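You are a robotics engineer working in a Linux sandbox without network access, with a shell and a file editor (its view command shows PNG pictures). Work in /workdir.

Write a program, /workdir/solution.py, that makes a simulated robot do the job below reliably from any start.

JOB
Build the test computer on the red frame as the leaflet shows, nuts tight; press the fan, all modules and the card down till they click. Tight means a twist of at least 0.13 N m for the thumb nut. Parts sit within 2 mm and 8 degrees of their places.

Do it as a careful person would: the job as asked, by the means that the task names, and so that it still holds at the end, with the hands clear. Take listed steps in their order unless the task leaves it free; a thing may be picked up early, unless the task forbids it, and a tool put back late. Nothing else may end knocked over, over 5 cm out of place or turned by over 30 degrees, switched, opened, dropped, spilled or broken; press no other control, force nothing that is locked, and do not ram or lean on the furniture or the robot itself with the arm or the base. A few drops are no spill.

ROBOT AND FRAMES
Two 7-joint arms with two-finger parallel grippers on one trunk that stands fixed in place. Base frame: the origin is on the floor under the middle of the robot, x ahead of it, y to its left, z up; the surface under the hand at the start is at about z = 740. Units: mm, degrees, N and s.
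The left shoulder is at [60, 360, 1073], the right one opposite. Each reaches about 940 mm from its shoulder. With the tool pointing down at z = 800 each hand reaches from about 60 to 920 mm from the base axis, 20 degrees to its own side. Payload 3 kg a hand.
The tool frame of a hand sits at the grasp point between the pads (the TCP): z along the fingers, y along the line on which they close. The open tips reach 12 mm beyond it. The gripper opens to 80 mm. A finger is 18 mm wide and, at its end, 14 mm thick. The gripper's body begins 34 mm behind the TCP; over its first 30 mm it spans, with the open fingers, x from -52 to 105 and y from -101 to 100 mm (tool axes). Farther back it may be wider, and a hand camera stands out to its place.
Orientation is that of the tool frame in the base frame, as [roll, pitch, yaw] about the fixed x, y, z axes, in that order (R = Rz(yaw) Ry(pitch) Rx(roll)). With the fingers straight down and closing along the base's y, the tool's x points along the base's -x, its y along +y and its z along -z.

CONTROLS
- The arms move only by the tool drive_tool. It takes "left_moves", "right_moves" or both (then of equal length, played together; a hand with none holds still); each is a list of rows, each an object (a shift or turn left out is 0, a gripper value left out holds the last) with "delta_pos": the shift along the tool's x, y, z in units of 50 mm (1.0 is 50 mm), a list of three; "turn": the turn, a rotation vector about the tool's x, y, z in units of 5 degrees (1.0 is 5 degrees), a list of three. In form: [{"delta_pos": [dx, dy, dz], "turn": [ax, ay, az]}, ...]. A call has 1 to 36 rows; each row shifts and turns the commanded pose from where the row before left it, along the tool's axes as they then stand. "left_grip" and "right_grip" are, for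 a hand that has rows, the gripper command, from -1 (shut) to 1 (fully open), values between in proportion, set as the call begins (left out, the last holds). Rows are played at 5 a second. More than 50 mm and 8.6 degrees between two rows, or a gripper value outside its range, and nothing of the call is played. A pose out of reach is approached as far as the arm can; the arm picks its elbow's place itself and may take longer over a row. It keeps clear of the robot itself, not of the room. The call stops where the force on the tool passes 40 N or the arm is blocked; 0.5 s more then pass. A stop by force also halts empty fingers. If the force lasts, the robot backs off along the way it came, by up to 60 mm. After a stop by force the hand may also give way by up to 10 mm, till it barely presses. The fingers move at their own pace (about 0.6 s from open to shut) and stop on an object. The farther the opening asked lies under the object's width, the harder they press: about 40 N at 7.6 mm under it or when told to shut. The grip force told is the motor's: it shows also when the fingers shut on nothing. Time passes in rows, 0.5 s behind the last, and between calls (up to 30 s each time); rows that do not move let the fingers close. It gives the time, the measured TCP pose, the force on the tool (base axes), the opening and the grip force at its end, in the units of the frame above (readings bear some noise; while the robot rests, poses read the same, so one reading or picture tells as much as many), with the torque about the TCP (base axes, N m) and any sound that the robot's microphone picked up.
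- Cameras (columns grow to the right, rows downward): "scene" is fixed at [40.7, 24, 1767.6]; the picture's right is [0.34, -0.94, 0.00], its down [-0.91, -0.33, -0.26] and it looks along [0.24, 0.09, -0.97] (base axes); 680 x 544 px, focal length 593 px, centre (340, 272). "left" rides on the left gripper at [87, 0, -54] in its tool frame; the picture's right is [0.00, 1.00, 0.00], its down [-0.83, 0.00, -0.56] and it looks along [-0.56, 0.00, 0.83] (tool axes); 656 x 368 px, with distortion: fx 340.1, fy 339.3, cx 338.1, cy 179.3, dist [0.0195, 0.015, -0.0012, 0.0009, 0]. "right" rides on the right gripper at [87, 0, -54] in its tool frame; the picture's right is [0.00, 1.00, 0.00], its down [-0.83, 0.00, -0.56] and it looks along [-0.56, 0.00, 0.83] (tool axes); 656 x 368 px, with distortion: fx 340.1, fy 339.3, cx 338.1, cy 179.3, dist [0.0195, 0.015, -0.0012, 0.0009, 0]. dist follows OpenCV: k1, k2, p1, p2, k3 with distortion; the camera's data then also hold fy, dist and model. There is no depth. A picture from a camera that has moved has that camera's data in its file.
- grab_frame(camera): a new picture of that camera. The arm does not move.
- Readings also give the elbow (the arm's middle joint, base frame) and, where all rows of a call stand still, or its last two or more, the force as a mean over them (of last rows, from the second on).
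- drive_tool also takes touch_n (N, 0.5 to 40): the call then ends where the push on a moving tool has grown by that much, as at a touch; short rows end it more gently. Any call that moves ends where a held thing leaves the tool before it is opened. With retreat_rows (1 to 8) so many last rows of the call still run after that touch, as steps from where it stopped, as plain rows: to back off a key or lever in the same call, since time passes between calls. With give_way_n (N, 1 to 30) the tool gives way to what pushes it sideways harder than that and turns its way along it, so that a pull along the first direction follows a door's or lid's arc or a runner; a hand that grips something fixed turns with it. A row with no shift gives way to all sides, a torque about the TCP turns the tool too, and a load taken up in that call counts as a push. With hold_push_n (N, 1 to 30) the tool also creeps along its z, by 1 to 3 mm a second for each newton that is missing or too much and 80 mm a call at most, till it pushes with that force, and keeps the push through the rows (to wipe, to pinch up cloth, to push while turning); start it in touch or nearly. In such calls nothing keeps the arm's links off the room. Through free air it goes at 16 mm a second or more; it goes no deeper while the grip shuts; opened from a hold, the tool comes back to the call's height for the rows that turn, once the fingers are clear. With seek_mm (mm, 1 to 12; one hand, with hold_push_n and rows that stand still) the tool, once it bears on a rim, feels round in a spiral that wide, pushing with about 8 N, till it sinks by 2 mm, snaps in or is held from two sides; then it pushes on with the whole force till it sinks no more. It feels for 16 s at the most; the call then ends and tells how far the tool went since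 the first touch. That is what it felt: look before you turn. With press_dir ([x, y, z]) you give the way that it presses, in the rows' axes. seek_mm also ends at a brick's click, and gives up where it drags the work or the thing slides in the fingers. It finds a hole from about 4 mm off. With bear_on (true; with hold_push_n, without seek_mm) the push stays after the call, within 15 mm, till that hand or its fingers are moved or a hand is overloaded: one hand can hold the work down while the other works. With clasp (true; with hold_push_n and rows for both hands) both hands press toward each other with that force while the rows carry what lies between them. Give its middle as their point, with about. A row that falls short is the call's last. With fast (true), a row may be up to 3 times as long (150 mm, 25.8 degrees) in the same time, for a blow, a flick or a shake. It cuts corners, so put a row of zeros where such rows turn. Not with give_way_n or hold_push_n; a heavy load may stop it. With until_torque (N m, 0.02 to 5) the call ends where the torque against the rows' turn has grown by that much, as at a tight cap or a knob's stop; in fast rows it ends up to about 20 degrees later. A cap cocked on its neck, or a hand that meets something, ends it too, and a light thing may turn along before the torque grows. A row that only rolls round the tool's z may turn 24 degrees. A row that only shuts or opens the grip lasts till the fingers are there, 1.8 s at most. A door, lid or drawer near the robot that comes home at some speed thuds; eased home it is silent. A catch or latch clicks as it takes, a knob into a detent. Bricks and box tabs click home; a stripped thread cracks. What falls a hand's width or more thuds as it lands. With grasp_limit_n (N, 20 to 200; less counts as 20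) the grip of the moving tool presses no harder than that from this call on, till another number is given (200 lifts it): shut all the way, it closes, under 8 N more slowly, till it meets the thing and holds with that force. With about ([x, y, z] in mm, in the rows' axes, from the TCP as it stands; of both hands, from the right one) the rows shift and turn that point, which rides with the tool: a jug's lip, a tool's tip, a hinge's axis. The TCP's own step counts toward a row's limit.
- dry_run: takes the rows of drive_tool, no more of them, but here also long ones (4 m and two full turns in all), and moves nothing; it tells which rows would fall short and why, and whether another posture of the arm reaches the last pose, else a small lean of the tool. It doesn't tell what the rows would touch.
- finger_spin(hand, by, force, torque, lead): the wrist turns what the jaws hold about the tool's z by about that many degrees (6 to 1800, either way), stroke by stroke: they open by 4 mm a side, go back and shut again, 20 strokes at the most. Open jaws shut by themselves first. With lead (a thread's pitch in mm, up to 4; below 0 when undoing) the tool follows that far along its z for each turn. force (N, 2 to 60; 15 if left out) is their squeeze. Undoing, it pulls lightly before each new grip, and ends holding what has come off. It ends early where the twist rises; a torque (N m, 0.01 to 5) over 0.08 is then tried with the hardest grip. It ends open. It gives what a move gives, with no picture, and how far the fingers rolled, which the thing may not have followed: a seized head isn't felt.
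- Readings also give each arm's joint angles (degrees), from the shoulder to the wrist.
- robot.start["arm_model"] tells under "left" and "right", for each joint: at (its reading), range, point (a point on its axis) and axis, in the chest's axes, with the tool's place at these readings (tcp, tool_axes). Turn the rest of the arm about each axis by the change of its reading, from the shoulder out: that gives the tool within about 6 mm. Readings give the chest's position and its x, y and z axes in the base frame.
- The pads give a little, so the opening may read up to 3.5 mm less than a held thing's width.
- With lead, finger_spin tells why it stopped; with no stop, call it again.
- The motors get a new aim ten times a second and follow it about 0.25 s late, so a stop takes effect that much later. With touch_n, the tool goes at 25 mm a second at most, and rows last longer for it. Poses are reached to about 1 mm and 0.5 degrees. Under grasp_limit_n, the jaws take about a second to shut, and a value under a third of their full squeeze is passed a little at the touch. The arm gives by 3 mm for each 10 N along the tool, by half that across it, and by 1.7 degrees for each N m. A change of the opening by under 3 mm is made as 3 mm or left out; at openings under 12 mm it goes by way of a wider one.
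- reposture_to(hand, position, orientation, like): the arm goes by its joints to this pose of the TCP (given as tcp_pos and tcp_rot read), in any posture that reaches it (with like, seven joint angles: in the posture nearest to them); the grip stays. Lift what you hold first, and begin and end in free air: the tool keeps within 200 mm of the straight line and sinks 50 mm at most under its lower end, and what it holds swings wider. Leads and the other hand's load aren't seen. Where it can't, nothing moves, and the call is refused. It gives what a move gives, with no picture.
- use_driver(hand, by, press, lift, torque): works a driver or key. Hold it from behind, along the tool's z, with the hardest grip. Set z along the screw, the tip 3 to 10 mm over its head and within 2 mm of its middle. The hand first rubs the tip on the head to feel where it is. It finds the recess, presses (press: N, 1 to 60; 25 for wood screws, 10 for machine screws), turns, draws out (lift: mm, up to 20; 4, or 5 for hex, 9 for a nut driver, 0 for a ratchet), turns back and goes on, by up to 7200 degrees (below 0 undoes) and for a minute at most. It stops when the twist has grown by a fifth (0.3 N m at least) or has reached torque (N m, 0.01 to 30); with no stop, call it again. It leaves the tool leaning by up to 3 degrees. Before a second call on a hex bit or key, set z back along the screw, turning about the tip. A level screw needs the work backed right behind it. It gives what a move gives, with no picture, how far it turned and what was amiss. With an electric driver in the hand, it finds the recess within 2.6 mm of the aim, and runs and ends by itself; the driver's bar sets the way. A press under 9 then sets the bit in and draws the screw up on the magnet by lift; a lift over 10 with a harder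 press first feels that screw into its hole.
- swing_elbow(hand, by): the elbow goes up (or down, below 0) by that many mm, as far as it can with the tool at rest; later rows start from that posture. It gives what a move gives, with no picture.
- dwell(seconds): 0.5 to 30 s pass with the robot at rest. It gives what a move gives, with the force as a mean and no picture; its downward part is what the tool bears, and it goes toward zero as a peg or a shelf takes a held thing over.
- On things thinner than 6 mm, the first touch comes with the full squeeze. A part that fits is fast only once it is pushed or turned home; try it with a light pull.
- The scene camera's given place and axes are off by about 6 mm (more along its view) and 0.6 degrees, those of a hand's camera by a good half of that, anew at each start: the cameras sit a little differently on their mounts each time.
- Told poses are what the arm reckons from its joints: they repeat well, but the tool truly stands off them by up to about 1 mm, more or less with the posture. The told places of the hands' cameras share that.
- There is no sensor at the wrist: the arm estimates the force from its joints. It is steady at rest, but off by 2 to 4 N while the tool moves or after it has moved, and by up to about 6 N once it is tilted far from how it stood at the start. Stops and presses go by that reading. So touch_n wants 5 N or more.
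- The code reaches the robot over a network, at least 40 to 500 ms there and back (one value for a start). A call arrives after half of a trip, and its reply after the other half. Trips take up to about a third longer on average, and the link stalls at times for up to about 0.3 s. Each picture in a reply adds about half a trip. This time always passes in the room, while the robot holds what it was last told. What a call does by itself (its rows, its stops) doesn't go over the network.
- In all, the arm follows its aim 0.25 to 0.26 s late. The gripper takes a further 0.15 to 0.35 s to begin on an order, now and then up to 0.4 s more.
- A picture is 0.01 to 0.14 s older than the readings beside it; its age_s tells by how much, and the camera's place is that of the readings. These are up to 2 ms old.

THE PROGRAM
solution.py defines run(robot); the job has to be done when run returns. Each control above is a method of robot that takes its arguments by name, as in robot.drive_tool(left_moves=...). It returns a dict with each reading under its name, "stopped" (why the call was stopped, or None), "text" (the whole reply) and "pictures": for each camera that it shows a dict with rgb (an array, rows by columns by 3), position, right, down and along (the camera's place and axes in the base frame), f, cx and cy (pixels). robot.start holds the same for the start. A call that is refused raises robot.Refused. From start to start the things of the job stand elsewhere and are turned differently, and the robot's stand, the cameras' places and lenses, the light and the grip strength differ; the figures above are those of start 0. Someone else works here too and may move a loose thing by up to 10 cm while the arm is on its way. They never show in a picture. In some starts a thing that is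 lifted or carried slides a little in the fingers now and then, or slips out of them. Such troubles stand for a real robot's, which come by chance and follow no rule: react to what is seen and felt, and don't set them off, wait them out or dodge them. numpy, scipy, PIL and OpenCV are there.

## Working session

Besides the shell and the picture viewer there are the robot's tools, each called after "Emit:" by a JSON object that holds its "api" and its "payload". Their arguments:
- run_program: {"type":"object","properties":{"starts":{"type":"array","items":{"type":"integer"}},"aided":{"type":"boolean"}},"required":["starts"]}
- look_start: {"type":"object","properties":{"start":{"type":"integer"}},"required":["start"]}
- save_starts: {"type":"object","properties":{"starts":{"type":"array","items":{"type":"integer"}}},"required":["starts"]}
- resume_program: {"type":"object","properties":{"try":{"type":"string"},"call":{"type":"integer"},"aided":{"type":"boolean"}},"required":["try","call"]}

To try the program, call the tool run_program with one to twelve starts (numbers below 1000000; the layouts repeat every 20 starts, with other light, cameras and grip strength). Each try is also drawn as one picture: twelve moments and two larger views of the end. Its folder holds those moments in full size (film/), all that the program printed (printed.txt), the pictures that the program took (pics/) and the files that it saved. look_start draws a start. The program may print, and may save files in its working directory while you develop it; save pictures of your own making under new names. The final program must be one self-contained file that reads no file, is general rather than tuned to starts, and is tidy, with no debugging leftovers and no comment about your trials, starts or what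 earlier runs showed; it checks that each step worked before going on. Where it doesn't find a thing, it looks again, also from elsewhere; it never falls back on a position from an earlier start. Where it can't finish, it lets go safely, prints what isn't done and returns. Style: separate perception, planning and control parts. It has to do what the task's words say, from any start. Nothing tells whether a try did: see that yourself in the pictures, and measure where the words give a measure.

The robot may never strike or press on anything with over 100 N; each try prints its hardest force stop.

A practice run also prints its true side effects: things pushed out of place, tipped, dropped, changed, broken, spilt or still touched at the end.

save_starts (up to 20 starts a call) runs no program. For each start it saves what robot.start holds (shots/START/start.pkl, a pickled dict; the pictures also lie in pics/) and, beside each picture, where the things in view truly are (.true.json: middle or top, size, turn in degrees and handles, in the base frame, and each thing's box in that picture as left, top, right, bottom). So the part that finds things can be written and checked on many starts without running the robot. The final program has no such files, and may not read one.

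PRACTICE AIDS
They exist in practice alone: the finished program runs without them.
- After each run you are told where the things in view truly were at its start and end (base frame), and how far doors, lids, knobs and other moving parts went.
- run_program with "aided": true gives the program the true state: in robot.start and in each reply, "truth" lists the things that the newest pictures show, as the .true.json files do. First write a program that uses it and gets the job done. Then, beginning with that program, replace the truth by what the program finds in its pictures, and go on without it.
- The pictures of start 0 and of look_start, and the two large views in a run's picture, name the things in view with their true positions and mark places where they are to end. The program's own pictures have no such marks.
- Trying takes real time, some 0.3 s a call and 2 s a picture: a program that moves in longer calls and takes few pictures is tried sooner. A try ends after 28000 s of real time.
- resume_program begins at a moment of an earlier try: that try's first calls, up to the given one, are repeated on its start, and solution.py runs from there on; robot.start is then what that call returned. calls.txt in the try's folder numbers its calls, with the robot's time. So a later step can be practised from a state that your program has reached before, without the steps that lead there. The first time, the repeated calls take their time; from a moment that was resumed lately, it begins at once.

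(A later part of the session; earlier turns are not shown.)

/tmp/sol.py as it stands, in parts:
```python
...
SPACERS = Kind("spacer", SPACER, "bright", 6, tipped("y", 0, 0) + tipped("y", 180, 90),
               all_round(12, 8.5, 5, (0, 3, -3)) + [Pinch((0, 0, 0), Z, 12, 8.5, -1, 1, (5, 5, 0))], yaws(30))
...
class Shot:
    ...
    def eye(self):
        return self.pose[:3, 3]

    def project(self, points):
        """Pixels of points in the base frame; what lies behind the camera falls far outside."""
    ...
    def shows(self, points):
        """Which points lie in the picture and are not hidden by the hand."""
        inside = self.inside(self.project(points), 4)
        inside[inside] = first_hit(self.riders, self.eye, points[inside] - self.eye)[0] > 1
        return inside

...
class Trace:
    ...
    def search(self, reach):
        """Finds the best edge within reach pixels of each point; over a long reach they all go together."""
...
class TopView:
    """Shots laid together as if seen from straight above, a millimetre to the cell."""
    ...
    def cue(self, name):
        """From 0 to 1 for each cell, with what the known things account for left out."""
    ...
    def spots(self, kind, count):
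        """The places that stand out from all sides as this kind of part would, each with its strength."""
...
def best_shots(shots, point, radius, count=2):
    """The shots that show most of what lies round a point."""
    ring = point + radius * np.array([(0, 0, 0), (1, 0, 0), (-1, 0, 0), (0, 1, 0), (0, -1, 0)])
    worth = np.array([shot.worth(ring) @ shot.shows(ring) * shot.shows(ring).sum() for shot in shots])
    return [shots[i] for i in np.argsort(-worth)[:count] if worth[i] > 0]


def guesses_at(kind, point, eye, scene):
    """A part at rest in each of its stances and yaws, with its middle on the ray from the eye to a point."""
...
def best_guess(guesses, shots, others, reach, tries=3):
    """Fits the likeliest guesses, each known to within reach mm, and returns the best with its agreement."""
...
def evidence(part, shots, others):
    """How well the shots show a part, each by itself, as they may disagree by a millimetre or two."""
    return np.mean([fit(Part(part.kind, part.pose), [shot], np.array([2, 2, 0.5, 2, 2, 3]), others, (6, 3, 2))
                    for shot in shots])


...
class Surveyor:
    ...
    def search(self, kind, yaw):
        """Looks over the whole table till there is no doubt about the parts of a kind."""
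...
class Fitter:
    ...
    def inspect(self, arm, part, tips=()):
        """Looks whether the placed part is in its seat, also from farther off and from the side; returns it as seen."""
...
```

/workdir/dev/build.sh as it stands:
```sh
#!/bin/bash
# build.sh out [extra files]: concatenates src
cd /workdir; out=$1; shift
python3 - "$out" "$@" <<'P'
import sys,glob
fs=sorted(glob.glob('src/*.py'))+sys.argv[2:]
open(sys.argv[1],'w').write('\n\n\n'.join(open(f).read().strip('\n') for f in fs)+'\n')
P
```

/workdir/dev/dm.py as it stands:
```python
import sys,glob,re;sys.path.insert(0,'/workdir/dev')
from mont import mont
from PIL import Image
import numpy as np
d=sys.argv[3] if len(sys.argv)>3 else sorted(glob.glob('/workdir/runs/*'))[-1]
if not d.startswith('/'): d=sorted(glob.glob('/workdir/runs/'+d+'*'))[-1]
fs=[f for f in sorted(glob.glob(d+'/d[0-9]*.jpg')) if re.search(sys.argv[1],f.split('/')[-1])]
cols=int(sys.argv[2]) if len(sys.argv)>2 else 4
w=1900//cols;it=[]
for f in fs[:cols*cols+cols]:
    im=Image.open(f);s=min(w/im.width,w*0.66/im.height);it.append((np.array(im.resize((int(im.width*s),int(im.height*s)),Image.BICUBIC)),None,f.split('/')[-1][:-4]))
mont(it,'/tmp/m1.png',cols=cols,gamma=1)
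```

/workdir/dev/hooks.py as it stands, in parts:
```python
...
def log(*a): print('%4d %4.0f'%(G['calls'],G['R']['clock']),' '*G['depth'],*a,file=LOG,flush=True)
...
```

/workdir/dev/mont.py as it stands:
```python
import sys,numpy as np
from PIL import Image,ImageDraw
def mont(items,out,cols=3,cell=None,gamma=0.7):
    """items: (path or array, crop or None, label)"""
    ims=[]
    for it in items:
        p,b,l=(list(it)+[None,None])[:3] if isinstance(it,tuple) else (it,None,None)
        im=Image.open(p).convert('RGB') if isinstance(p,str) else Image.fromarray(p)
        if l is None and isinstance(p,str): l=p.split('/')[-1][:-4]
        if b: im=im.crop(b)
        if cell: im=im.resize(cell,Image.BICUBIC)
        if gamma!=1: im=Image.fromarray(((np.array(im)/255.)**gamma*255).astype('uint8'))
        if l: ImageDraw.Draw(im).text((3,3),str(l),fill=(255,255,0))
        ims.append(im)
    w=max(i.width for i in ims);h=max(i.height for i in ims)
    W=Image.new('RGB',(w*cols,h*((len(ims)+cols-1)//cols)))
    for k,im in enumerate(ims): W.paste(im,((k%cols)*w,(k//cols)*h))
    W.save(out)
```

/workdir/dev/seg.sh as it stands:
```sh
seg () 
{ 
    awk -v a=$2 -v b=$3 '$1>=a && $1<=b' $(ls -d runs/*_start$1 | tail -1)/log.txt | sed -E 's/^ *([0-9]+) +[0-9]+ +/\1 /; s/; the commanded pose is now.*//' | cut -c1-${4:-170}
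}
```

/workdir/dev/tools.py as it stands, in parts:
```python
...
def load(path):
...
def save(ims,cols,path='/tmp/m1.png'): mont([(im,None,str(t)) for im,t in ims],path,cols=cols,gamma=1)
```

View /workdir/runs/044_start219/film.png

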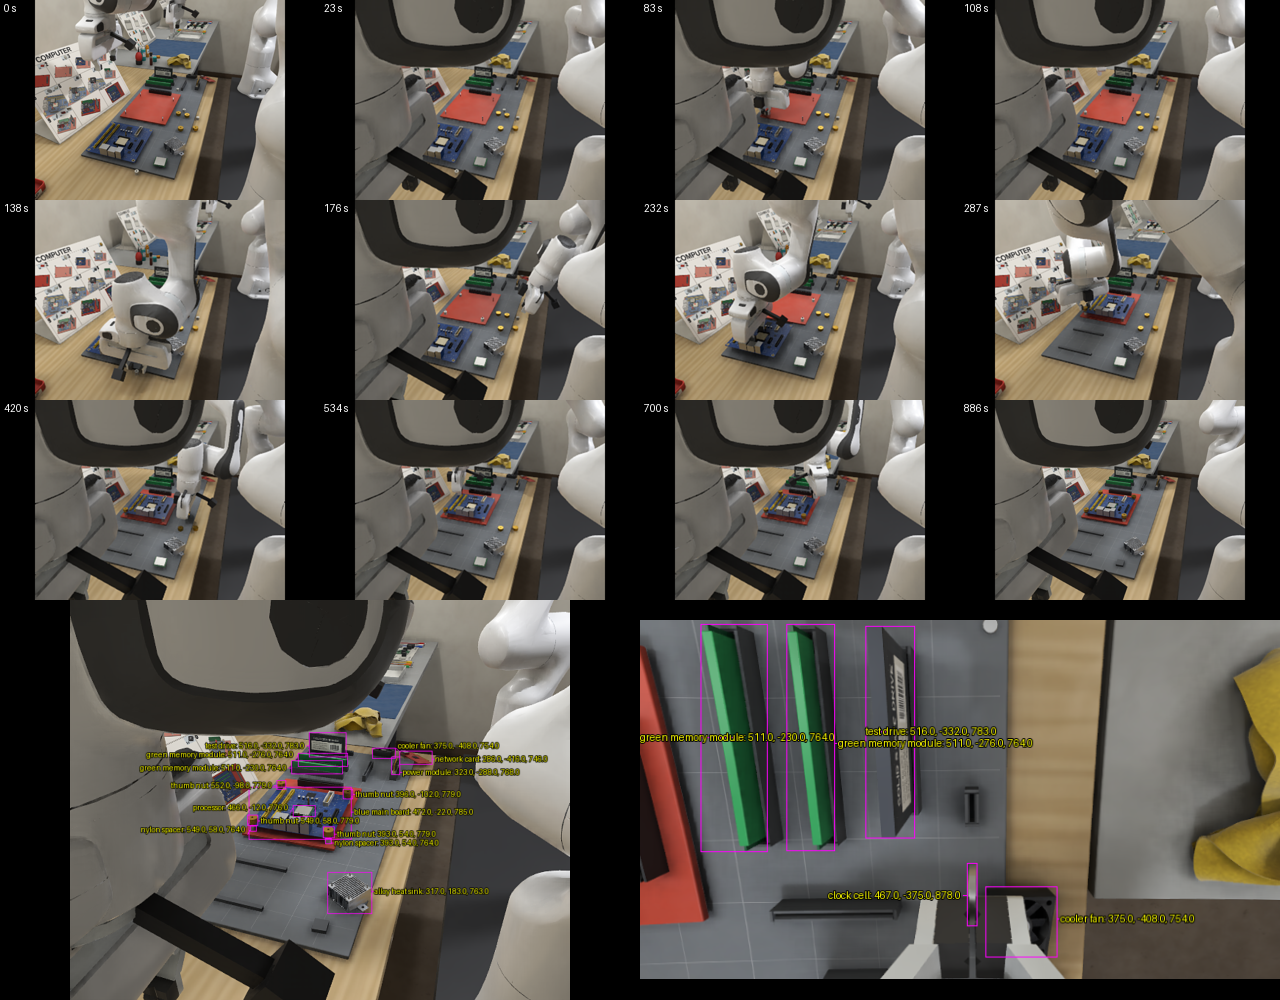

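```bash
cd /workdir; . dev/seg.sh; n=$(grep "=== step 3" runs/044_start215/log.txt | awk '{print $1}'); sed -n 3p runs/044_start215/log.txt | cut -c1-700; seg 215 $n $((n+62)) 170 | head -48; grep -c "take spacer" runs/044_start215/log.txt
```

```text
  20   29  stock - [] + board(501,436 t7 s78) drive(465,-182 t0 s100) module(460,-79 t0 s100) module(460,-126 t0 s100) card(339,-125 t1 s100) module(272,-138 t1 s100) sink(281,305 t2 s64) fan(332,-214 t0 s78) processor(291,409 t3 s81) cell(414,-225 t0 s86) nut(216,-171 t0 s75) nut(244,-70 t0 s75) nut(391,-156 t0 s75) nut(221,-240 t0 s70) spacer(250,30 t0 s66) spacer(241,391 t0 s61) spacer(310,100 t0 s61) spacer(341,-322 t87 s30) n 18
107 base frame 0.82 [-0.4  0.4 -0.1  0.1] total [-0.2 -0.3 -0.2 -0.1]
107 sits True 0.84 [ 0.2 -0.4  0.8] t0.6 TRUE[ 0.3 -0.8  0.3] t0 y-12.0
107 === step 3 spacer real 454
115 stock - [] +  n 18
122 stock - ['spacer'] + spacer(340,-325 t89 s31) n 18
122 take spacer [ 340.1 -325.7  745.8] t89 right cost 18.0 lean 44 open 25 rest 
125 reloc spacer 0.40 [ 2.1 -2.9  0.   0.   0.  -6. ] t90 TRUE[161.8 377.6  18.2] t0 y-177.0
125 TROUBLE Lost the spacer is not where it was seen
131 stock - [] +  n 17
137 stock - [] +  n 17
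144 stock - [] + spacer(341,-324 t87 s30) n 18
150 stock - [] +  n 18
157 stock - ['spacer'] + spacer(339,-324 t89 s29) n 18
157 take spacer [ 340.  -324.2  745.8] t89 right cost 21.0 lean 44 open 25 rest 
160 reloc spacer 0.41 [  3.4  -2.4   0.   -0.   -0.  -95. ] t89 TRUE[160.6 375.6  18.2] t0 y-177.0
160 TROUBLE Lost the spacer is not where it was seen
164 stock - [] +  n 17
15
```

```bash
cd /workdir; . dev/seg.sh; n=$(grep "=== step 11" runs/044_start217/log.txt | awk '{print $1}'); m=$(grep "=== step 13" runs/044_start217/log.txt | awk '{print $1}'); seg 217 $((n+1)) $m 170 | grep -v "reloc" | head -60
```

```text
430 closed gap 49.0 [0.2 0.2 0.4] F [ 0.9  0.9 -2.1]
435 held 0.60 [ 0.1 -0.  -0.3  0.  -0.4 -0. ] [-8.2 -0.  27.4] 
435 base board 0.78 [ 0.   0.3 -0.3  0. ] total [-0.6 -0.5 -0.1  0.2]
437 SEEK 0.55 0.08 [-16.6   0.  -12.5  -0.  -44.1  -0. ]
437 held 0.55 [-16.7  -0.  -12.7  -0.  -44.4  -0. ] [-24.9  -0.   14.7] 
437 base board 0.62 [ 0.2 -0.2 -0.2  0. ] total [-0.3 -0.7 -0.3  0.2]
442 touch_down 1 left 11.7 (-0.3 0.4|0.0 -0.0 0.07)  -> left 2.9 (0.6 -0.8|0.0 -0.0 0.08) F[-0.1  0.2 -0.5] gap 49.8
446 bear 4 left 2.4 (0.5 -0.1|0.2 -0.1 -0.00) F[-0.2  3.3 25.6] gap 49.8
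453 base board 0.56 [0.1 0.1 0.2 0.1] total [-0.2 -0.6 -0.1  0.3]
453 sits False 0.18 [-0.4 -0.7 -0.1] t1.3 TRUE[-0.4  4.5  6. ] t13 y-90.0
457 base board 0.70 [-0.2  0.2 -0.3 -0.1] total [-0.4 -0.4 -0.3  0.2]
457 sits False 0.29 [ 0.4 -0.4  3. ] t0.3 TRUE[-0.2  4.3  6.3] t13 y-90.0
460 base board 0.83 [-0.2 -0.2 -0.   0. ] total [-0.6 -0.6 -0.4  0.2]
460 sits True 0.36 [0.4 0.4 0.4] t2.1 TRUE[-0.   4.5  6.4] t13 y-90.0
460 === step 12 fan real 1931
460 take fan [ 274.8 -316.7  751.4] t8 right cost 12.3 lean 23 open 63 rest 
469 closed gap 49.0 [-0.1  0.1 -0.1] F [0.  1.4 0.5]
474 held 0.80 [-0.4 -0.1  0.   0.  -0.2 -0.1] [-5.2 -0.1 16.7] 
476 touch_down 1 left -47.0 (-133.3 -188.9|0.3 0.1 -30.11)  -> left -54.2 (-133.0 -189.2|0.2 0.1 -30.16) F[-0.7  1.7  1.3] gap 49.0
478 take fan [ 286.  -101.7  755.1] t0 right cost 0.8 lean 0 open 63  
486 closed gap 49.0 [-0.1  0.5  0.1] F [-1.1  2.2 -0.2]
491 held 0.78 [-0.2 -0.1  0.  -0.1 -0.  -0. ] [ 0.1 -0.1 15.1] 
491 base board 0.75 [ 0.1 -0.7  0.7 -0.1] total [-0.6 -1.3  0.3  0.1]
493 held 0.78 [ 0.1  0.  -0.  -0.  -0.  -0. ] [ 0.2 -0.1 15.1] 
493 base board 0.67 [-0.4  0.3  0.1 -0. ] total [-1.  -1.   0.5  0.1]
502 touch_down 1 left 11.1 (-0.3 0.7|-0.0 -0.1 -0.08)  -> left 10.0 (-0.6 0.8|0.4 -0.0 -0.08) F[-1.3  2.4  1.1] gap 49.0
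503 ! drive_tool ['the right tool went since the first touch: [0.0, 0.6, -0.3]']
503 after seek False left 9.4 (-0.0 1.8|1.8 -0.6 2.41) F[0.8 2.2 6. ] gap 49.0
506 held 0.73 [-0.3 -0.  -0.1 -0.  -1.9 -0. ] [-0.1 -0.1 15. ] 
506 base board 0.68 [ 0.2 -0.8  0.1 -0. ] total [-0.8 -1.7  0.5  0.1]
515 touch_down 1 left 11.0 (-0.9 1.0|0.1 -0.0 0.03)  -> left 10.2 (-1.0 1.4|0.4 0.1 -0.07) F[-0.4  2.1  1.4] gap 49.0
516 ! drive_tool ['the right tool went since the first touch: [-0.3, 4.8, -0.7]']
516 after seek False left 8.9 (-0.8 7.1|3.4 0.0 4.13) F[-3.9 -2.4  7.2] gap 49.0
519 held 0.69 [-0.4  0.  -0.1 -0.  -2.1 -0. ] [-0.5 -0.1 15. ] 
519 base board 0.68 [-0.3 -0.2 -0.1  0. ] total [-1.1 -2.   0.5  0.1]
528 touch_down 1 left 11.1 (1.1 0.4|0.1 0.1 -0.18)  -> left 6.6 (1.8 -0.3|0.5 -0.0 -0.17) F[-1.8 -0.1  3.2] gap 49.0
536 ! drive_tool ['heard: snap']
536 bear 8 left 4.4 (0.7 -0.6|-0.1 0.4 0.10) F[ 2.3  8.9 22.2] gap 49.0
538 PUSH fan grip (20,) clicked 2 left 4.5 (0.3 -0.8|-0.1 0.2 -0.09) F[ 0.5 12.2 11.8] gap 49.0
543 base board 0.76 [-0.  -0.4  0.1  0. ] total [-1.1 -2.4  0.6  0.1]
543 sits True 0.36 [ 0.6 -0.1  1.1] t2.8 TRUE[-0.6  0.9  4.4] t13 y-180.0
543 === step 13 memory module real 2427
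543 take module [ 462.1 -129.4  763.3] t0 right cost 1.8 lean 0 open 18  
```

```bash
cd /workdir; cat > dev/sits.py <<'P'
import re,glob,sys,collections,numpy as np
D=collections.defaultdict(list)
for f in sorted(glob.glob('/workdir/runs/0%s*/log.txt'%sys.argv[1])):
    st=None
    for l in open(f):
        m=re.search(r'=== step (\d+) (.*) real',l)
        if m: st=m.group(2)
        m=re.search(r'sits (True|False) ([\d.]+) \[(.*?)\] t([\d.]+) ?(TRUE\[(.*?)\] t(\d+))?',l)
        if m:
            tr=np.array(m.group(6).split(),float) if m.group(5) else None
            D[st].append((m.group(1)=='True',float(m.group(2)),tr,m.group(7),f.split('/')[-2],l.split()[0]))
for k,v in D.items():
    s=sorted(x[1] for x in v if x[0])
    print(k,len(s),'low',s[:7],'median',np.median(s))
    print('    False:',[(x[4][2:].replace('_start','_'),x[5],x[1],x[2] is not None and x[2].tolist(),x[3]) for x in v if not x[0]][:8])
    print('    off:',[(x[4][2:].replace('_start','_'),x[5],x[1],x[2].tolist(),x[3]) for x in v if x[0] and x[2] is not None and (np.abs(x[2]).max()>2.5 or int(x[3])>4 and k!='clock cell')][:8])
P
python3 dev/sits.py "[34][6124]"; python3 dev/dm.py 'd04(3[57]|5[37]|60)_[hs]_' 3 044_start217
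```

```text
spacer 169 low [0.48, 0.49, 0.49, 0.5, 0.52, 0.54, 0.55] median 0.79
    False: [('1_200', '96', 0.0, [-16.2, 0.5, 0.5], '0'), ('1_200', '101', 0.0, [-16.3, 0.5, 0.6], '0'), ('1_200', '105', 0.0, [-16.2, 1.4, 1.1], '0')]
    off: [('2_129', '146', 0.65, [-0.5, -0.4, -0.3], '180')]
board 38 low [0.58, 0.59, 0.6, 0.6, 0.6, 0.6, 0.6] median 0.63
    False: []
    off: []
processor 22 low [0.38, 0.58, 0.61, 0.62, 0.62, 0.65, 0.65] median 0.71
    False: []
    off: []
clock cell 21 low [0.26, 0.47, 0.5, 0.53, 0.53, 0.56, 0.56] median 0.62
    False: [('1_126', '198', 0.02, [0.5, -0.5, -1.0], '34'), ('2_127', '576', 0.15, [0.1, -1.0, -0.3], '32')]
    off: []
heat sink 20 low [0.36, 0.46, 0.48, 0.49, 0.49, 0.5, 0.51] median 0.53
    False: [('4_217', '453', 0.18, [-0.4, 4.5, 6.0], '13'), ('4_217', '457', 0.29, [-0.2, 4.3, 6.3], '13')]
    off: [('4_217', '460', 0.36, [-0.0, 4.5, 6.4], '13')]
fan 30 low [0.36, 0.46, 0.65, 0.67, 0.68, 0.68, 0.68] median 0.76
    False: []
    off: [('4_216', '617', 0.68, [-0.9, 0.5, -2.7], '0'), ('4_217', '543', 0.36, [-0.6, 0.9, 4.4], '13')]
memory module 103 low [0.42, 0.43, 0.44, 0.45, 0.45, 0.45, 0.45] median 0.73
    False: [('2_127', '738', 0.46, [1.0, -6.3, 4.3], '3'), ('2_127', '775', 0.46, [1.6, -8.6, 4.3], '3'), ('2_127', '812', 0.43, [1.6, -12.8, 3.9], '3'), ('2_127', '852', 0.4, [1.8, -13.8, 4.3], '3'), ('2_127', '889', 0.42, [1.7, -15.4, 4.2], '3'), ('2_127', '927', 0.41, [1.6, -17.2, 4.3], '3'), ('2_127', '969', 0.25, [-0.5, -19.3, 4.2], '10'), ('2_127', '973', 0.17, [-0.6, -19.2, 4.5], '10')]
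    off: [('2_127', '706', 0.45, [1.0, -6.0, 4.4], '3'), ('2_127', '742', 0.45, [0.6, -5.9, 4.3], '3'), ('2_127', '779', 0.45, [1.5, -8.5, 4.3], '3'), ('2_127', '816', 0.45, [1.5, -12.5, 4.3], '3'), ('2_127', '856', 0.43, [1.5, -13.8, 4.3], '3'), ('2_127', '893', 0.44, [1.6, -15.0, 4.4], '3'), ('2_127', '931', 0.42, [1.6, -17.2, 4.3], '3')]
drive 20 low [0.24, 0.27, 0.3, 0.34, 0.39, 0.44, 0.46] median 0.59
    False: [('1_126', '466', 0.21, [0.9, -0.1, 0.2], '0'), ('1_133', '466', 0.25, [1.3, 0.2, 0.1], '0'), ('6_206', '780', 0.23, False, None), ('4_213', '615', 0.22, [1.3, 0.0, 1.2], '0'), ('4_216', '879', 0.22, [-0.4, 0.7, 0.4], '0'), ('4_217', '781', 0.22, [1.0, -0.2, 1.0], '0'), ('4_218', '737', 0.21, [0.5, 0.5, 0.4], '0')]
    off: []
card 32 low [0.44, 0.57, 0.57, 0.58, 0.58, 0.59, 0.59] median 0.705
    False: [('4_120', '590', 0.7, False, None), ('4_120', '594', 0.08, False, None), ('4_120', '596', 0.18, False, None), ('4_120', '639', 0.64, False, None), ('4_120', '643', 0.66, False, None), ('6_200', '836', 0.34, False, None), ('6_200', '840', 0.38, False, None), ('6_200', '842', 0.45, False, None)]
    off: []
power module 17 low [0.46, 0.47, 0.49, 0.54, 0.54, 0.55, 0.56] median 0.58
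    False: []
    off: []
thumb nut 96 low [0.31, 0.32, 0.38, 0.41, 0.44, 0.49, 0.54] median 0.66
    False: []
    off: []
```

View /tmp/m1.png

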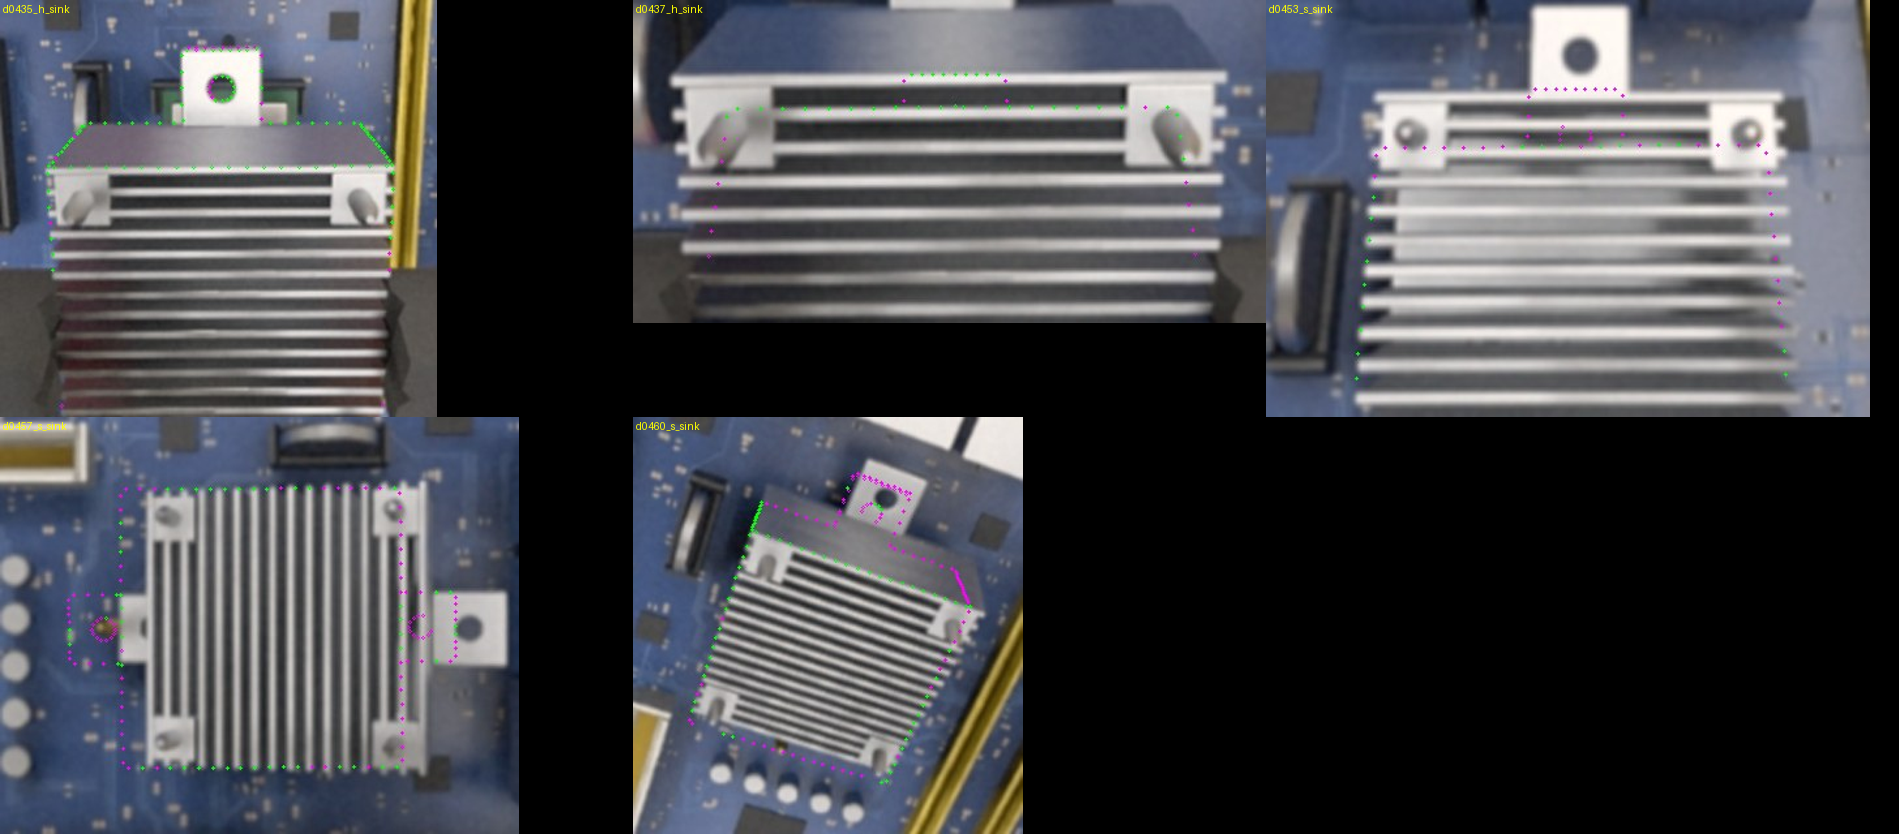

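```bash
cd /workdir; cat src/30_vision.py | sed -n '60,215p'; grep -h "SEEK" runs/0[34]*/log.txt | grep -v "\[0. 0. 0. 0. 0. 0.\]" | grep " 0.08 " | cut -c1-90 | head -40
```

```text
    def inside(self, pixels, border=2):
        return ((pixels >= border) & (pixels <= self.size - 1 - border)).all(-1)

    def shows(self, points):
        """Which points lie in the picture and are not hidden by the hand."""
        inside = self.inside(self.project(points), 4)
        inside[inside] = first_hit(self.riders, self.eye, points[inside] - self.eye)[0] > 1
        return inside

    def worth(self, points):
        """How well the shot shows points: best from near by and from straight above."""
        rays = points - self.eye
        return self.shows(points) * unit(rays)[:, 2] ** 4 / np.linalg.norm(rays, axis=1)

    def colours(self, pixels):
        """Balanced colours at an (n, m, 2) array of pixels."""
        pixels = pixels.astype(np.float32)
        return self.lens.balance.astype(np.float32) * cv2.remap(
            self.raw, pixels[..., 0], pixels[..., 1], cv2.INTER_LINEAR, borderMode=cv2.BORDER_REPLICATE)

    def suit(self, tints, material):
        """Like likeness, but glare that whitens the picture suits any shiny material."""
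        glare = (np.abs(tints - tint(self.lens.balance)) < 0.05).all(-1) & np.isin(material, SHINY)
        return np.maximum(likeness(tints, material), 0.8 * glare)


def tint(colours):
    """log(R/G), log(B/G) and brightness."""
    logs = np.log(colours + 0.03)
    return np.stack([logs[..., 0] - logs[..., 1], logs[..., 2] - logs[..., 1], colours.max(-1)], -1)


def likeness(tints, material):
    """From 0 to 1: how well tints suit a material (a name, or indices with -1 for anything)."""
    if isinstance(material, str):
        material = MATERIAL_NAMES.index(material)
    ranges = np.array([*MATERIALS.values(), [(-9, 9)] * 3])[material]
    outside = np.maximum(np.maximum(ranges[..., 0] - tints, tints - ranges[..., 1]), 0) / (0.1, 0.14, 0.07)
    return 1 / (1 + (outside ** 2).sum(-1))


def first_hit(bodies, eye, rays):
    """What rays meet first among the bodies: depth, and a row of body, solid, face and material (-1: nothing)."""
    depth, what = np.full(len(rays), np.inf), np.full((len(rays), 4), -1)
    direction = unit(rays)
    for number, body in enumerate(bodies):
        to_body = body.middle - eye
        rows = np.flatnonzero(to_body @ to_body - (direction @ to_body) ** 2 < body.shape.radius ** 2)
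        if len(rows):
            distance, solid, face = body.cast(eye, rays[rows])
            nearer = distance < depth[rows]
            depth[rows[nearer]] = distance[nearer]
            what[rows[nearer]] = np.c_[np.full(len(rows), number), solid, face, body.shape.material[solid]][nearer]
    return depth, what


class Trace:
    """The edges of a body that one shot should show, and where the picture has them."""

    def __init__(self, shot, body, others):
        self.shot, self.body = shot, body
        eye, scene = shot.eye, [body] + [other for other in others if other is not body]
        local, tangent, source = body.shape.edges(apply(inverse(body.pose), eye))
        rays = apply(body.pose, local) - eye
        across = np.cross(rays, tangent @ body.pose[:3, :3].T)
        length = np.linalg.norm(rays, axis=1)
        keep = shot.inside(shot.project(eye + rays), 5) & (np.linalg.norm(across, axis=1) > 0.25 * length)
        local, rays, length, source = local[keep], rays[keep], length[keep], source[keep]
        across = unit(across[keep]) * length[:, None] / shot.focal[0]
        depth, what = map(np.array, zip(*[first_hit(scene, eye, rays + s * across) for s in (-0.15, 0.15)]))
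        behind = (depth - 1) * length
        own = (what[..., 0] == 0) & ((np.abs(behind) < 1) | (what[..., 1] == source[:, 0]) & (what[..., 2] == 3))
        own &= behind > -3
        flush = own.all(0) & (what[0, :, 2:] == what[1, :, 2:]).all(1)
        keep = own.any(0) & ~(~own & (behind < -1)).any(0) & ~flush
        self.local, self.source, rays, across = local[keep], source[keep], rays[keep], across[keep]
        near = what[:, keep, 3]
        self.materials = np.array([first_hit(scene, eye, rays + s * across)[1][:, 3] for s in (-2.2, 2.2)])
        # A crease within one material shows faintly; an edge with another close beside it is read less exactly.
        self.worth = np.where(near[0] == near[1], 0.35, 1.0) * np.where((near == self.materials).all(0), 1.0, 0.4)
        self.variance = EDGE_NOISE ** 2 + self.source[:, 4] * (MODEL_ERROR * shot.focal[0] / length[keep]) ** 2
        self.normal = unit(shot.project(eye + rays + across) - shot.project(eye + rays))
        self.target, self.weight = np.zeros(len(rays)), np.zeros(len(rays))

    def sweep(self, reach):
        """Finds the one shift in the picture that suits all edges best, and tells how well (0 to 1)."""
        if not len(self.local):
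            return 0.0
        pixels = self.shot.project(apply(self.body.pose, self.local))
        steps = np.arange(-(reach // 1.5), reach // 1.5 + 1) * 1.5
        shifts = np.stack(np.meshgrid(steps, steps), -1).reshape(-1, 2)
        shifts = shifts[np.linalg.norm(shifts, axis=1) <= reach]
        few = slice(None, None, len(pixels) // 120 + 1)
        places = pixels[few, None] + shifts
        sides = [self.shot.colours(places + s * self.normal[few, None]) for s in (-2.0, 2.0)]
        tints = [tint(side) for side in sides]
        strength = np.linalg.norm(sides[0] - sides[1], axis=2) / ((tints[0] + tints[1])[..., 2] / 2 + 0.15)
        first, second = self.materials[:, few, None]
        score = self.shot.suit(tints[0], first) * self.shot.suit(tints[1], second) / (1 + (0.15 / (strength + 1e-6)) ** 2)
        total = self.worth[few] @ (score * self.shot.inside(places)) / (self.worth[few].sum() + 3)
        best = (total * (1 - 0.15 * (shifts ** 2).sum(1) / reach ** 2)).argmax()
        self.target, self.weight = ((pixels + shifts[best]) * self.normal).sum(1), self.worth * total[best]
        return float(total[best])

    def search(self, reach):
        """Finds the best edge within reach pixels of each point; over a long reach they all go together."""
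        if reach > 8 or not len(self.local):
            self.sweep(reach)
            return
        pixels = self.shot.project(apply(self.body.pose, self.local))
        steps = np.arange(-2 * reach - 5, 2 * reach + 6) / 2
        line = pixels[:, None] + steps[:, None] * self.normal[:, None]
        along = (self.normal[:, ::-1] * (-1, 1))[:, None]
        colours = sum(self.shot.colours(line + s * along) for s in (-1.2, 0, 1.2)) / 3
        tints = tint(colours)
        slope = np.linalg.norm(colours[:, 2:] - colours[:, :-2], axis=2)[:, 3:-3]
        before, peak, after = slope[:, :-2], slope[:, 1:-1], slope[:, 2:]
        first, second = self.materials[:, :, None]
        suits = self.shot.suit(tints[:, :-10], first) * self.shot.suit(tints[:, 10:], second)
        swapped = likeness(tints[:, :-10], second) * likeness(tints[:, 10:], first)
        suits = suits * np.where(first == second, 1, 1 - 0.5 * swapped / np.maximum(suits, swapped))
        strength = peak / (tints[:, 5:-5, 2] + 0.1)
        score = suits * strength ** 2 / (strength ** 2 + 0.06 ** 2) * ((peak >= before) & (peak > after))
        score = score * self.shot.inside(line[:, 5:-5], 3) * np.where(first == second, 1, 2)
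        best = (score * np.exp(-(steps[5:-5] / reach) ** 2)).argmax(1)
        rows = np.arange(len(best))
        a, b, c = before[rows, best], peak[rows, best], after[rows, best]
        fine = np.clip((a - c) / np.minimum(a - 2 * b + c, -1e-6) / 4, -0.25, 0.25)
        self.target = (pixels * self.normal).sum(1) + steps[5:-5][best] + fine
        self.weight = self.worth * np.minimum(score[rows, best], 1)

    def errors(self):
        """Pixels from each edge point to its edge, and how these shrink as the point moves."""
        points, pose = apply(self.body.pose, self.local), self.shot.pose
        seen = apply(inverse(pose), points)
        slope = np.c_[self.normal, -(self.normal * seen[:, :2]).sum(1) / seen[:, 2]]
        slope = (slope * self.shot.focal[0] / seen[:, 2:]) @ pose[:3, :3].T
        return self.target - (self.shot.project(points) * self.normal).sum(1), slope, points


def levers(slope, points, origin):
    """How pixels change with a shift (mm) and a turn (degrees) about the origin."""
    return np.c_[slope, np.radians(np.cross(points - origin, slope))]


def robust_weights(trace, errors, scale):
    return trace.weight / (1 + (errors / scale) ** 2) ** 2 / trace.variance


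def agreement(traces):
    """The share of the expected edges that the pictures show within a pixel."""
    found = sum((trace.weight * np.exp(-trace.errors()[0] ** 2)).sum() for trace in traces)
    return found / (sum(trace.worth.sum() for trace in traces) + 5)


 332  594   SEEK 0.61 0.08 [-0.2  0.   2.8  0.1  0.6  0. ]
 719 1403   SEEK 0.57 0.08 [ 0.1 -0.1  1.7  0.1 -1.9 -0.2]
 355  728   SEEK 0.52 0.08 [-0.4  0.1 -1.5  0.  -4.5  0. ]
 310  765   SEEK 0.58 0.08 [ 0.5 -0.  -0.9  0.  -7.5 -0. ]
  75  202   SEEK 0.50 0.08 [ -4.2   0.   -1.    0.  -32.5   0. ]
 181  298   SEEK 0.29 0.08 [ 6.1  0.1  0.6  0.  13.9  0. ]
  63  148   SEEK 0.47 0.08 [ -5.2   0.    0.8   0.  -25.1   0. ]
  34   96   SEEK 0.27 0.08 [ 3.6 -0.   0.4 -0.  23.2  0. ]
  36  100   SEEK 0.63 0.08 [ -3.9  -0.   -2.7  -0.  -22.2   0. ]
 738 1475   SEEK 0.53 0.08 [ 1.7 -0.2  1.3  0.3  1.1 -0.2]
 468 1042   SEEK 0.55 0.08 [ 0.1  0.   0.4  0.  -2.4 -0. ]
 437 1107   SEEK 0.55 0.08 [-16.6   0.  -12.5  -0.  -44.1  -0. ]
 112  211   SEEK 0.61 0.08 [ 0.4 -0.  -2.5 -0.   1.   0. ]
```

```bash
cd /workdir; cat > /tmp/t.py <<'P'
from tools import *
import inspect
print(inspect.getsource(load)[:300]); print(inspect.signature(save))
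shots,scene,held=load('044_start215/stock0020')
p=np.array([573,131,746.])
ims=[]
for s in shots:
    if s.shows(p[None])[0]:
        q=s.project(p[None])[0].astype(int);lo=np.maximum(q-50,0);hi=q+50
        ims.append((cv2.resize((np.clip(s.raw*s.lens.balance,0,1)**0.75*255).astype('uint8')[lo[1]:hi[1],lo[0]:hi[0]],None,fx=3,fy=3,interpolation=cv2.INTER_CUBIC),str(s.eye.round())))
v=TopView(shots,scene)
i=np.unravel_index(np.linalg.norm(v.points[...,:2]-p[:2],axis=-1).argmin(),v.points.shape[:2])
for im in (np.clip(v.colours,0,1),np.repeat(v.cue('bright')[...,None],3,2)):
    ims.append((cv2.resize((im[i[0]-50:i[0]+50,i[1]-50:i[1]+50]*255).astype('uint8'),None,fx=3,fy=3),'top'))
for pt,st in v.spots(SPACERS,30): print(pt[:2].round(),round(float(st),2),end='; ')
near=best_shots(shots,p,5)
sc,part=best_guess(guesses_at(SPACERS,p,near[0].eye,scene),near,scene.bodies,7.5);print(sc,part.middle,evidence(part,near,scene.bodies))
save(ims,5)
P
dev/py /tmp/t.py
```

```text
def load(path):
    if not path.startswith('/'): path=sorted(glob.glob('/workdir/runs/'+path+'*'))[0]
    u=pickle.Unpickler.__new__(type('U',(pickle.Unpickler,),{'persistent_load':lambda s,k:OBJ[k]}));u.__init__(gzip.open(path));memo={}
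    def fix(o):
        if id(o) in memo: return memo[id(o)][0
(ims, cols, path='/tmp/m1.png')
[ 333. -215.] 1.0; [250.  30.] 0.66; [274. 272.] 0.54; [255. 285.] 0.52; [242. 392.] 0.52; [350. -78.] 0.51; [304. 318.] 0.45; [311. 101.] 0.4; [296. 276.] 0.38; [ 345. -324.] 0.36; [576. 490.] 0.35; [457. 445.] 0.33; [464. 476.] 0.3; [463. 414.] 0.29; [ 379. -324.] 0.28; [459. 434.] 0.25; [577. 463.] 0.25; [461. 425.] 0.23; [288. 339.] 0.21; [419. 469.] 0.2; [263. 326.] 0.2; [ 556. -172.] 0.15; [300. 420.] 0.15; [ 556. -198.] 0.14; [ 548. -324.] 0.14; [ 383. -111.] 0.13; [ 471. -324.] 0.12; [ 453. -324.] 0.12; [ 429. -324.] 0.12; [ 404. -324.] 0.12; 0.7498130818297338 [573.7  131.12 744.04] 0.716502068720301
```

View /tmp/m1.png

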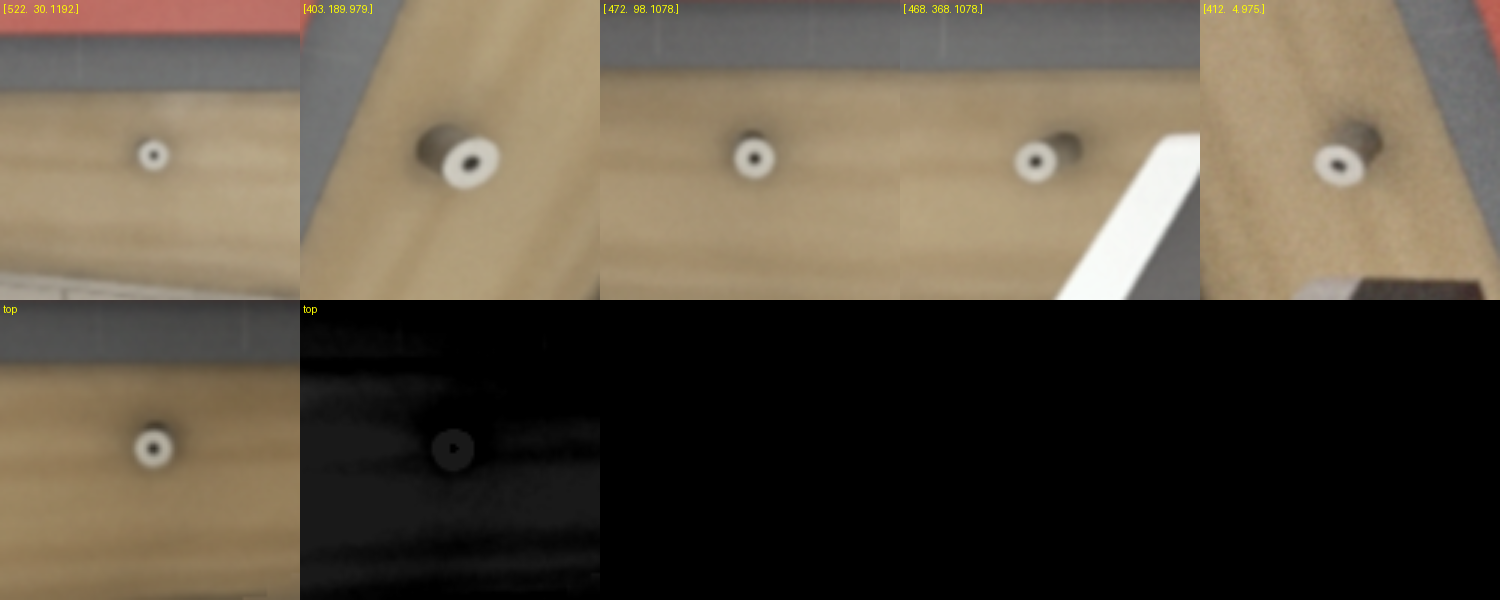

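```bash
cd /workdir; . dev/seg.sh; dev/ov 044_start225 | cut -c1-200 | head -24; n=$(grep "=== step 9" runs/044_start225/log.txt | awk '{print $1}'); seg 225 $n $((n+50)) 200 | head -30; sed -n '/^MATERIALS/,/^MATERIAL_NAMES/p' src/*.py
```

```text
#### 044_start225

[0 spac@20/31s][1 spac@44/98s][2 spac@67/135s][3 spac@99/187s][4 boar@121/226s][5 nut@153/288s][6 nut@227/476s][7 nut@277/613s][8 nut@306/812s]
   337  871   REFUSED reposture_to it found no way there; nothing moved
[9 proc@389/1023s]
   407 1097   ! drive_tool ['heard: thud', 'stopped in row 4 (left hand): the held thing left the tool; the commanded pose is now th
   407 1097   TROUBLE Lost the processor is no longer in the hand
   425 1151   TROUBLE Lost the processor could not be come near
   453 1235   TROUBLE Trouble no processor is in sight and within reach+
   482 1364   TROUBLE Lost the processor is not where it was seen+
   541 1567   TROUBLE Trouble no processor is in sight and within reach+++
   596 1798   TROUBLE Lost the processor is not where it was seen
   624 1887   TROUBLE Trouble no processor is in sight and within reach
   625 1905  END real 3735
389 base board 0.72 [ 0.  -0.4 -0.1  0.2] total [-11.8   0.5   0.7   3.2]
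389 sits True 0.66 [-0.3  0.   0.5] t0.4 TRUE[-0.5  0.5 -0.1] t0 y5.0
389 === step 9 processor real 1988
389 take processor [526.  222.7 769.1] t1 left cost 14.9 lean 15 open 51 rest 
394 reloc processor 0.23 [-8.7  5.1 -0.1 -1.1 -0.6  0.4] t1 TRUE[-9.2 -3.8  1. ] t3 y-160.0
394 take processor [517.2 227.8 769. ] t1 left cost 13.2 lean 1 open 51 rest 
396 reloc processor 0.63 [-9.3 -3.7  1.3 -2.7  0.4  1.1] t4 TRUE[ 0.  -0.2 -0.3] t3 y-160.0
396 take processor [508.  224.2 770.3] t4 left cost 13.2 lean 4 open 51 rest 
398 reloc processor 0.66 [-0.  -0.   0.2 -1.4 -0.3  0.1] t5 TRUE[ 0.1 -0.3 -0.5] t3 y-160.0
400 reloc processor 0.60 [ 0.2 -0.6  0.8 -0.  -0.8 -0.2] t5 TRUE[-0.1  0.3 -1.3] t3 y-160.0
405 closed gap 36.2 [-0.1  0.3 -1.7] F [-0.4 -2.   1.1]
407 ! drive_tool ['heard: thud', 'stopped in row 4 (left hand): the held thing left the tool
407 TROUBLE Lost the processor is no longer in the hand
412 stock - [] + processor(482,239 t3 s42) n 18
419 stock - ['processor'] + processor(482,239 t1 s52) n 18
419 take processor [482.1 239.3 770.5] t1 left cost 10.8 lean 1 open 51 rest 
423 reloc processor 0.51 [0.1 0.1 0.2 0.8 2.1 0.1] t2 TRUE[-0.3 -0.3 -0.6] t2 y-155.0
425 TROUBLE Lost the processor could not be come near
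431 stock - [] + processor(481,239 t19 s47) n 18
438 stock - ['processor'] + processor(482,239 t5 s38) n 18
MATERIALS = {
    "black": ((-0.25, 0.45), (-0.25, 0.3), (0.0, 0.36)),
    "dark": ((-0.45, 0.3), (-0.25, 0.3), (0.0, 0.41)),
    "grey": ((-0.12, 0.12), (-0.15, 0.15), (0.12, 0.62)),
    "metal": ((-0.12, 0.22), (-0.3, 0.15), (0.14, 2.0)),
    "steel": ((-0.12, 0.22), (-0.3, 0.15), (0.3, 2.0)),
    "white": ((-0.08, 0.16), (-0.24, 0.1), (0.17, 2.0)),
    "lit": ((-0.08, 0.16), (-0.24, 0.1), (0.62, 2.0)),  # white that faces up
    "hole": ((-1.0, 1.2), (-1.5, 1.0), (0.0, 0.9)),
    "red": ((0.5, 2.5), (-0.5, 0.3), (0.12, 2.0)),
    "blue": ((-1.2, -0.12), (0.2, 1.2), (0.08, 2.0)),
    "green": ((-2.0, -0.25), (-0.9, -0.05), (0.08, 2.0)),
    "gold": ((0.0, 0.55), (-3.0, -0.6), (0.12, 2.0)),
    "ring": ((0.0, 0.4), (-1.2, -0.2), (0.3, 2.0)),
}
MATERIAL_NAMES = list(MATERIALS)
```

```bash
cd /workdir; grep -n "LEAFLET\|leaflet" src/*.py | cut -c1-150; sed -n '1,60p' src/20_shapes.py; cat src/10_geometry.py | grep -n "^def " 
```

```text
src/00_head.py:1:"""Builds the test computer on the red frame, as the leaflet shows."""
src/25_parts.py:62:# The room beside and behind the work place in which other things may stand, that in which the leaflet
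src/25_parts.py:66:LEAFLET = Shape(box((-310, 400), (0, 400), (-20, 340), "hole", False))
src/25_parts.py:67:LEAFLET_POSE = shift(0, 152, -18) @ turn("x", -36.4)
src/26_kinds.py:135:    """One part of the leaflet: its seat on the frame (base None) or on another part, and how it is made fast.
src/35_finding.py:56:        self.frame = self.mat = self.holders = self.leaflet = None
src/35_finding.py:64:        self.leaflet = Body(LEAFLET, frame.pose @ LEAFLET_POSE)
src/35_finding.py:71:        return [body for body in (self.mat, self.leaflet, *self.bodies) if body not in (None, *left_out)]
src/36_strays.py:14:        bodies = [scene.mat, *scene.bodies, scene.leaflet, *shot.riders]
# ----------------------------------------------------------------------------
# Shapes: every thing is a few boxes and cylinders, each of one material
# ----------------------------------------------------------------------------

# Colour of a material: range of log(R/G), of log(B/G) and of the brightest channel,
# in a picture that is balanced so that the mat is grey at 0.45.
MATERIALS = {
    "black": ((-0.25, 0.45), (-0.25, 0.3), (0.0, 0.36)),
    "dark": ((-0.45, 0.3), (-0.25, 0.3), (0.0, 0.41)),
    "grey": ((-0.12, 0.12), (-0.15, 0.15), (0.12, 0.62)),
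    "metal": ((-0.12, 0.22), (-0.3, 0.15), (0.14, 2.0)),
    "steel": ((-0.12, 0.22), (-0.3, 0.15), (0.3, 2.0)),
    "white": ((-0.08, 0.16), (-0.24, 0.1), (0.17, 2.0)),
    "lit": ((-0.08, 0.16), (-0.24, 0.1), (0.62, 2.0)),  # white that faces up
    "hole": ((-1.0, 1.2), (-1.5, 1.0), (0.0, 0.9)),
    "red": ((0.5, 2.5), (-0.5, 0.3), (0.12, 2.0)),
    "blue": ((-1.2, -0.12), (0.2, 1.2), (0.08, 2.0)),
    "green": ((-2.0, -0.25), (-0.9, -0.05), (0.08, 2.0)),
    "gold": ((0.0, 0.55), (-3.0, -0.6), (0.12, 2.0)),
    "ring": ((0.0, 0.4), (-1.2, -0.2), (0.3, 2.0)),
}
MATERIAL_NAMES = list(MATERIALS)
WHITE, LIT, HOLE = (MATERIAL_NAMES.index(name) for name in ("white", "lit", "hole"))
SHINY = [MATERIAL_NAMES.index(name) for name in ("gold", "ring")]


def box(x, y, z, material, traced=True):
    """A box from three (low, high) ranges; a single number r stands for (-r, r).

    A solid that is not traced hides things and is in the way, but gives no edges.
    """
    ranges = [(-r, r) if np.isscalar(r) else r for r in (x, y, z)]
    return [(np.array(ranges, float).T, -1, MATERIAL_NAMES.index(material), traced)]


def around(middle, half):
    return middle - half, middle + half


def cylinder(x, y, radius, z, material, traced=True):
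    (corners, _, colour, _), = box(around(x, radius), around(y, radius), z, material)
    return [(corners, 2, colour, traced)]


def socket(x, y, half_x, half_y, z, material, wall=2.0):
    """An open box with thin walls."""
    inner_x, inner_y = half_x - wall, half_y - wall
    return (box(around(x, half_x), around(y, half_y), z, material)
            + box(around(x, inner_x), around(y, inner_y), (z[1] - 0.5, z[1] + 0.02), "hole", False))


class Shape:
    def __init__(self, *solids):
        solids = [solid for group in solids for solid in group]
        self.low, self.high = np.array([solid[0] for solid in solids]).transpose(1, 0, 2)
        self.axis, self.material, self.traced = (np.array([solid[i] for solid in solids]) for i in (1, 2, 3))
        self.bounds = np.array([self.low.min(0), self.high.max(0)])
        self.radius = float(np.linalg.norm(self.bounds[1] - self.bounds[0]) / 2)
        self._edges = self._fixed_edges()

8:def unit(v):
13:def shift(x=0.0, y=0.0, z=0.0):
19:def turn(axis, angle=1.0):
28:def placed(pose, point):
35:def raised(pose, height):
39:def backed(tool, distance):
44:def inverse(pose):
48:def apply(pose, points):
52:def rotation_vector(pose):
56:def nudged(pose, step):
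61:def difference(a, b):
66:def poses_between(a, b, count):
72:def angle_between(a, b):
76:def bearing(v):
80:def wrapped(angle, period=360.0):
84:def frame_from(y_axis, z_axis, point):
93:def aligning(a, b):
```

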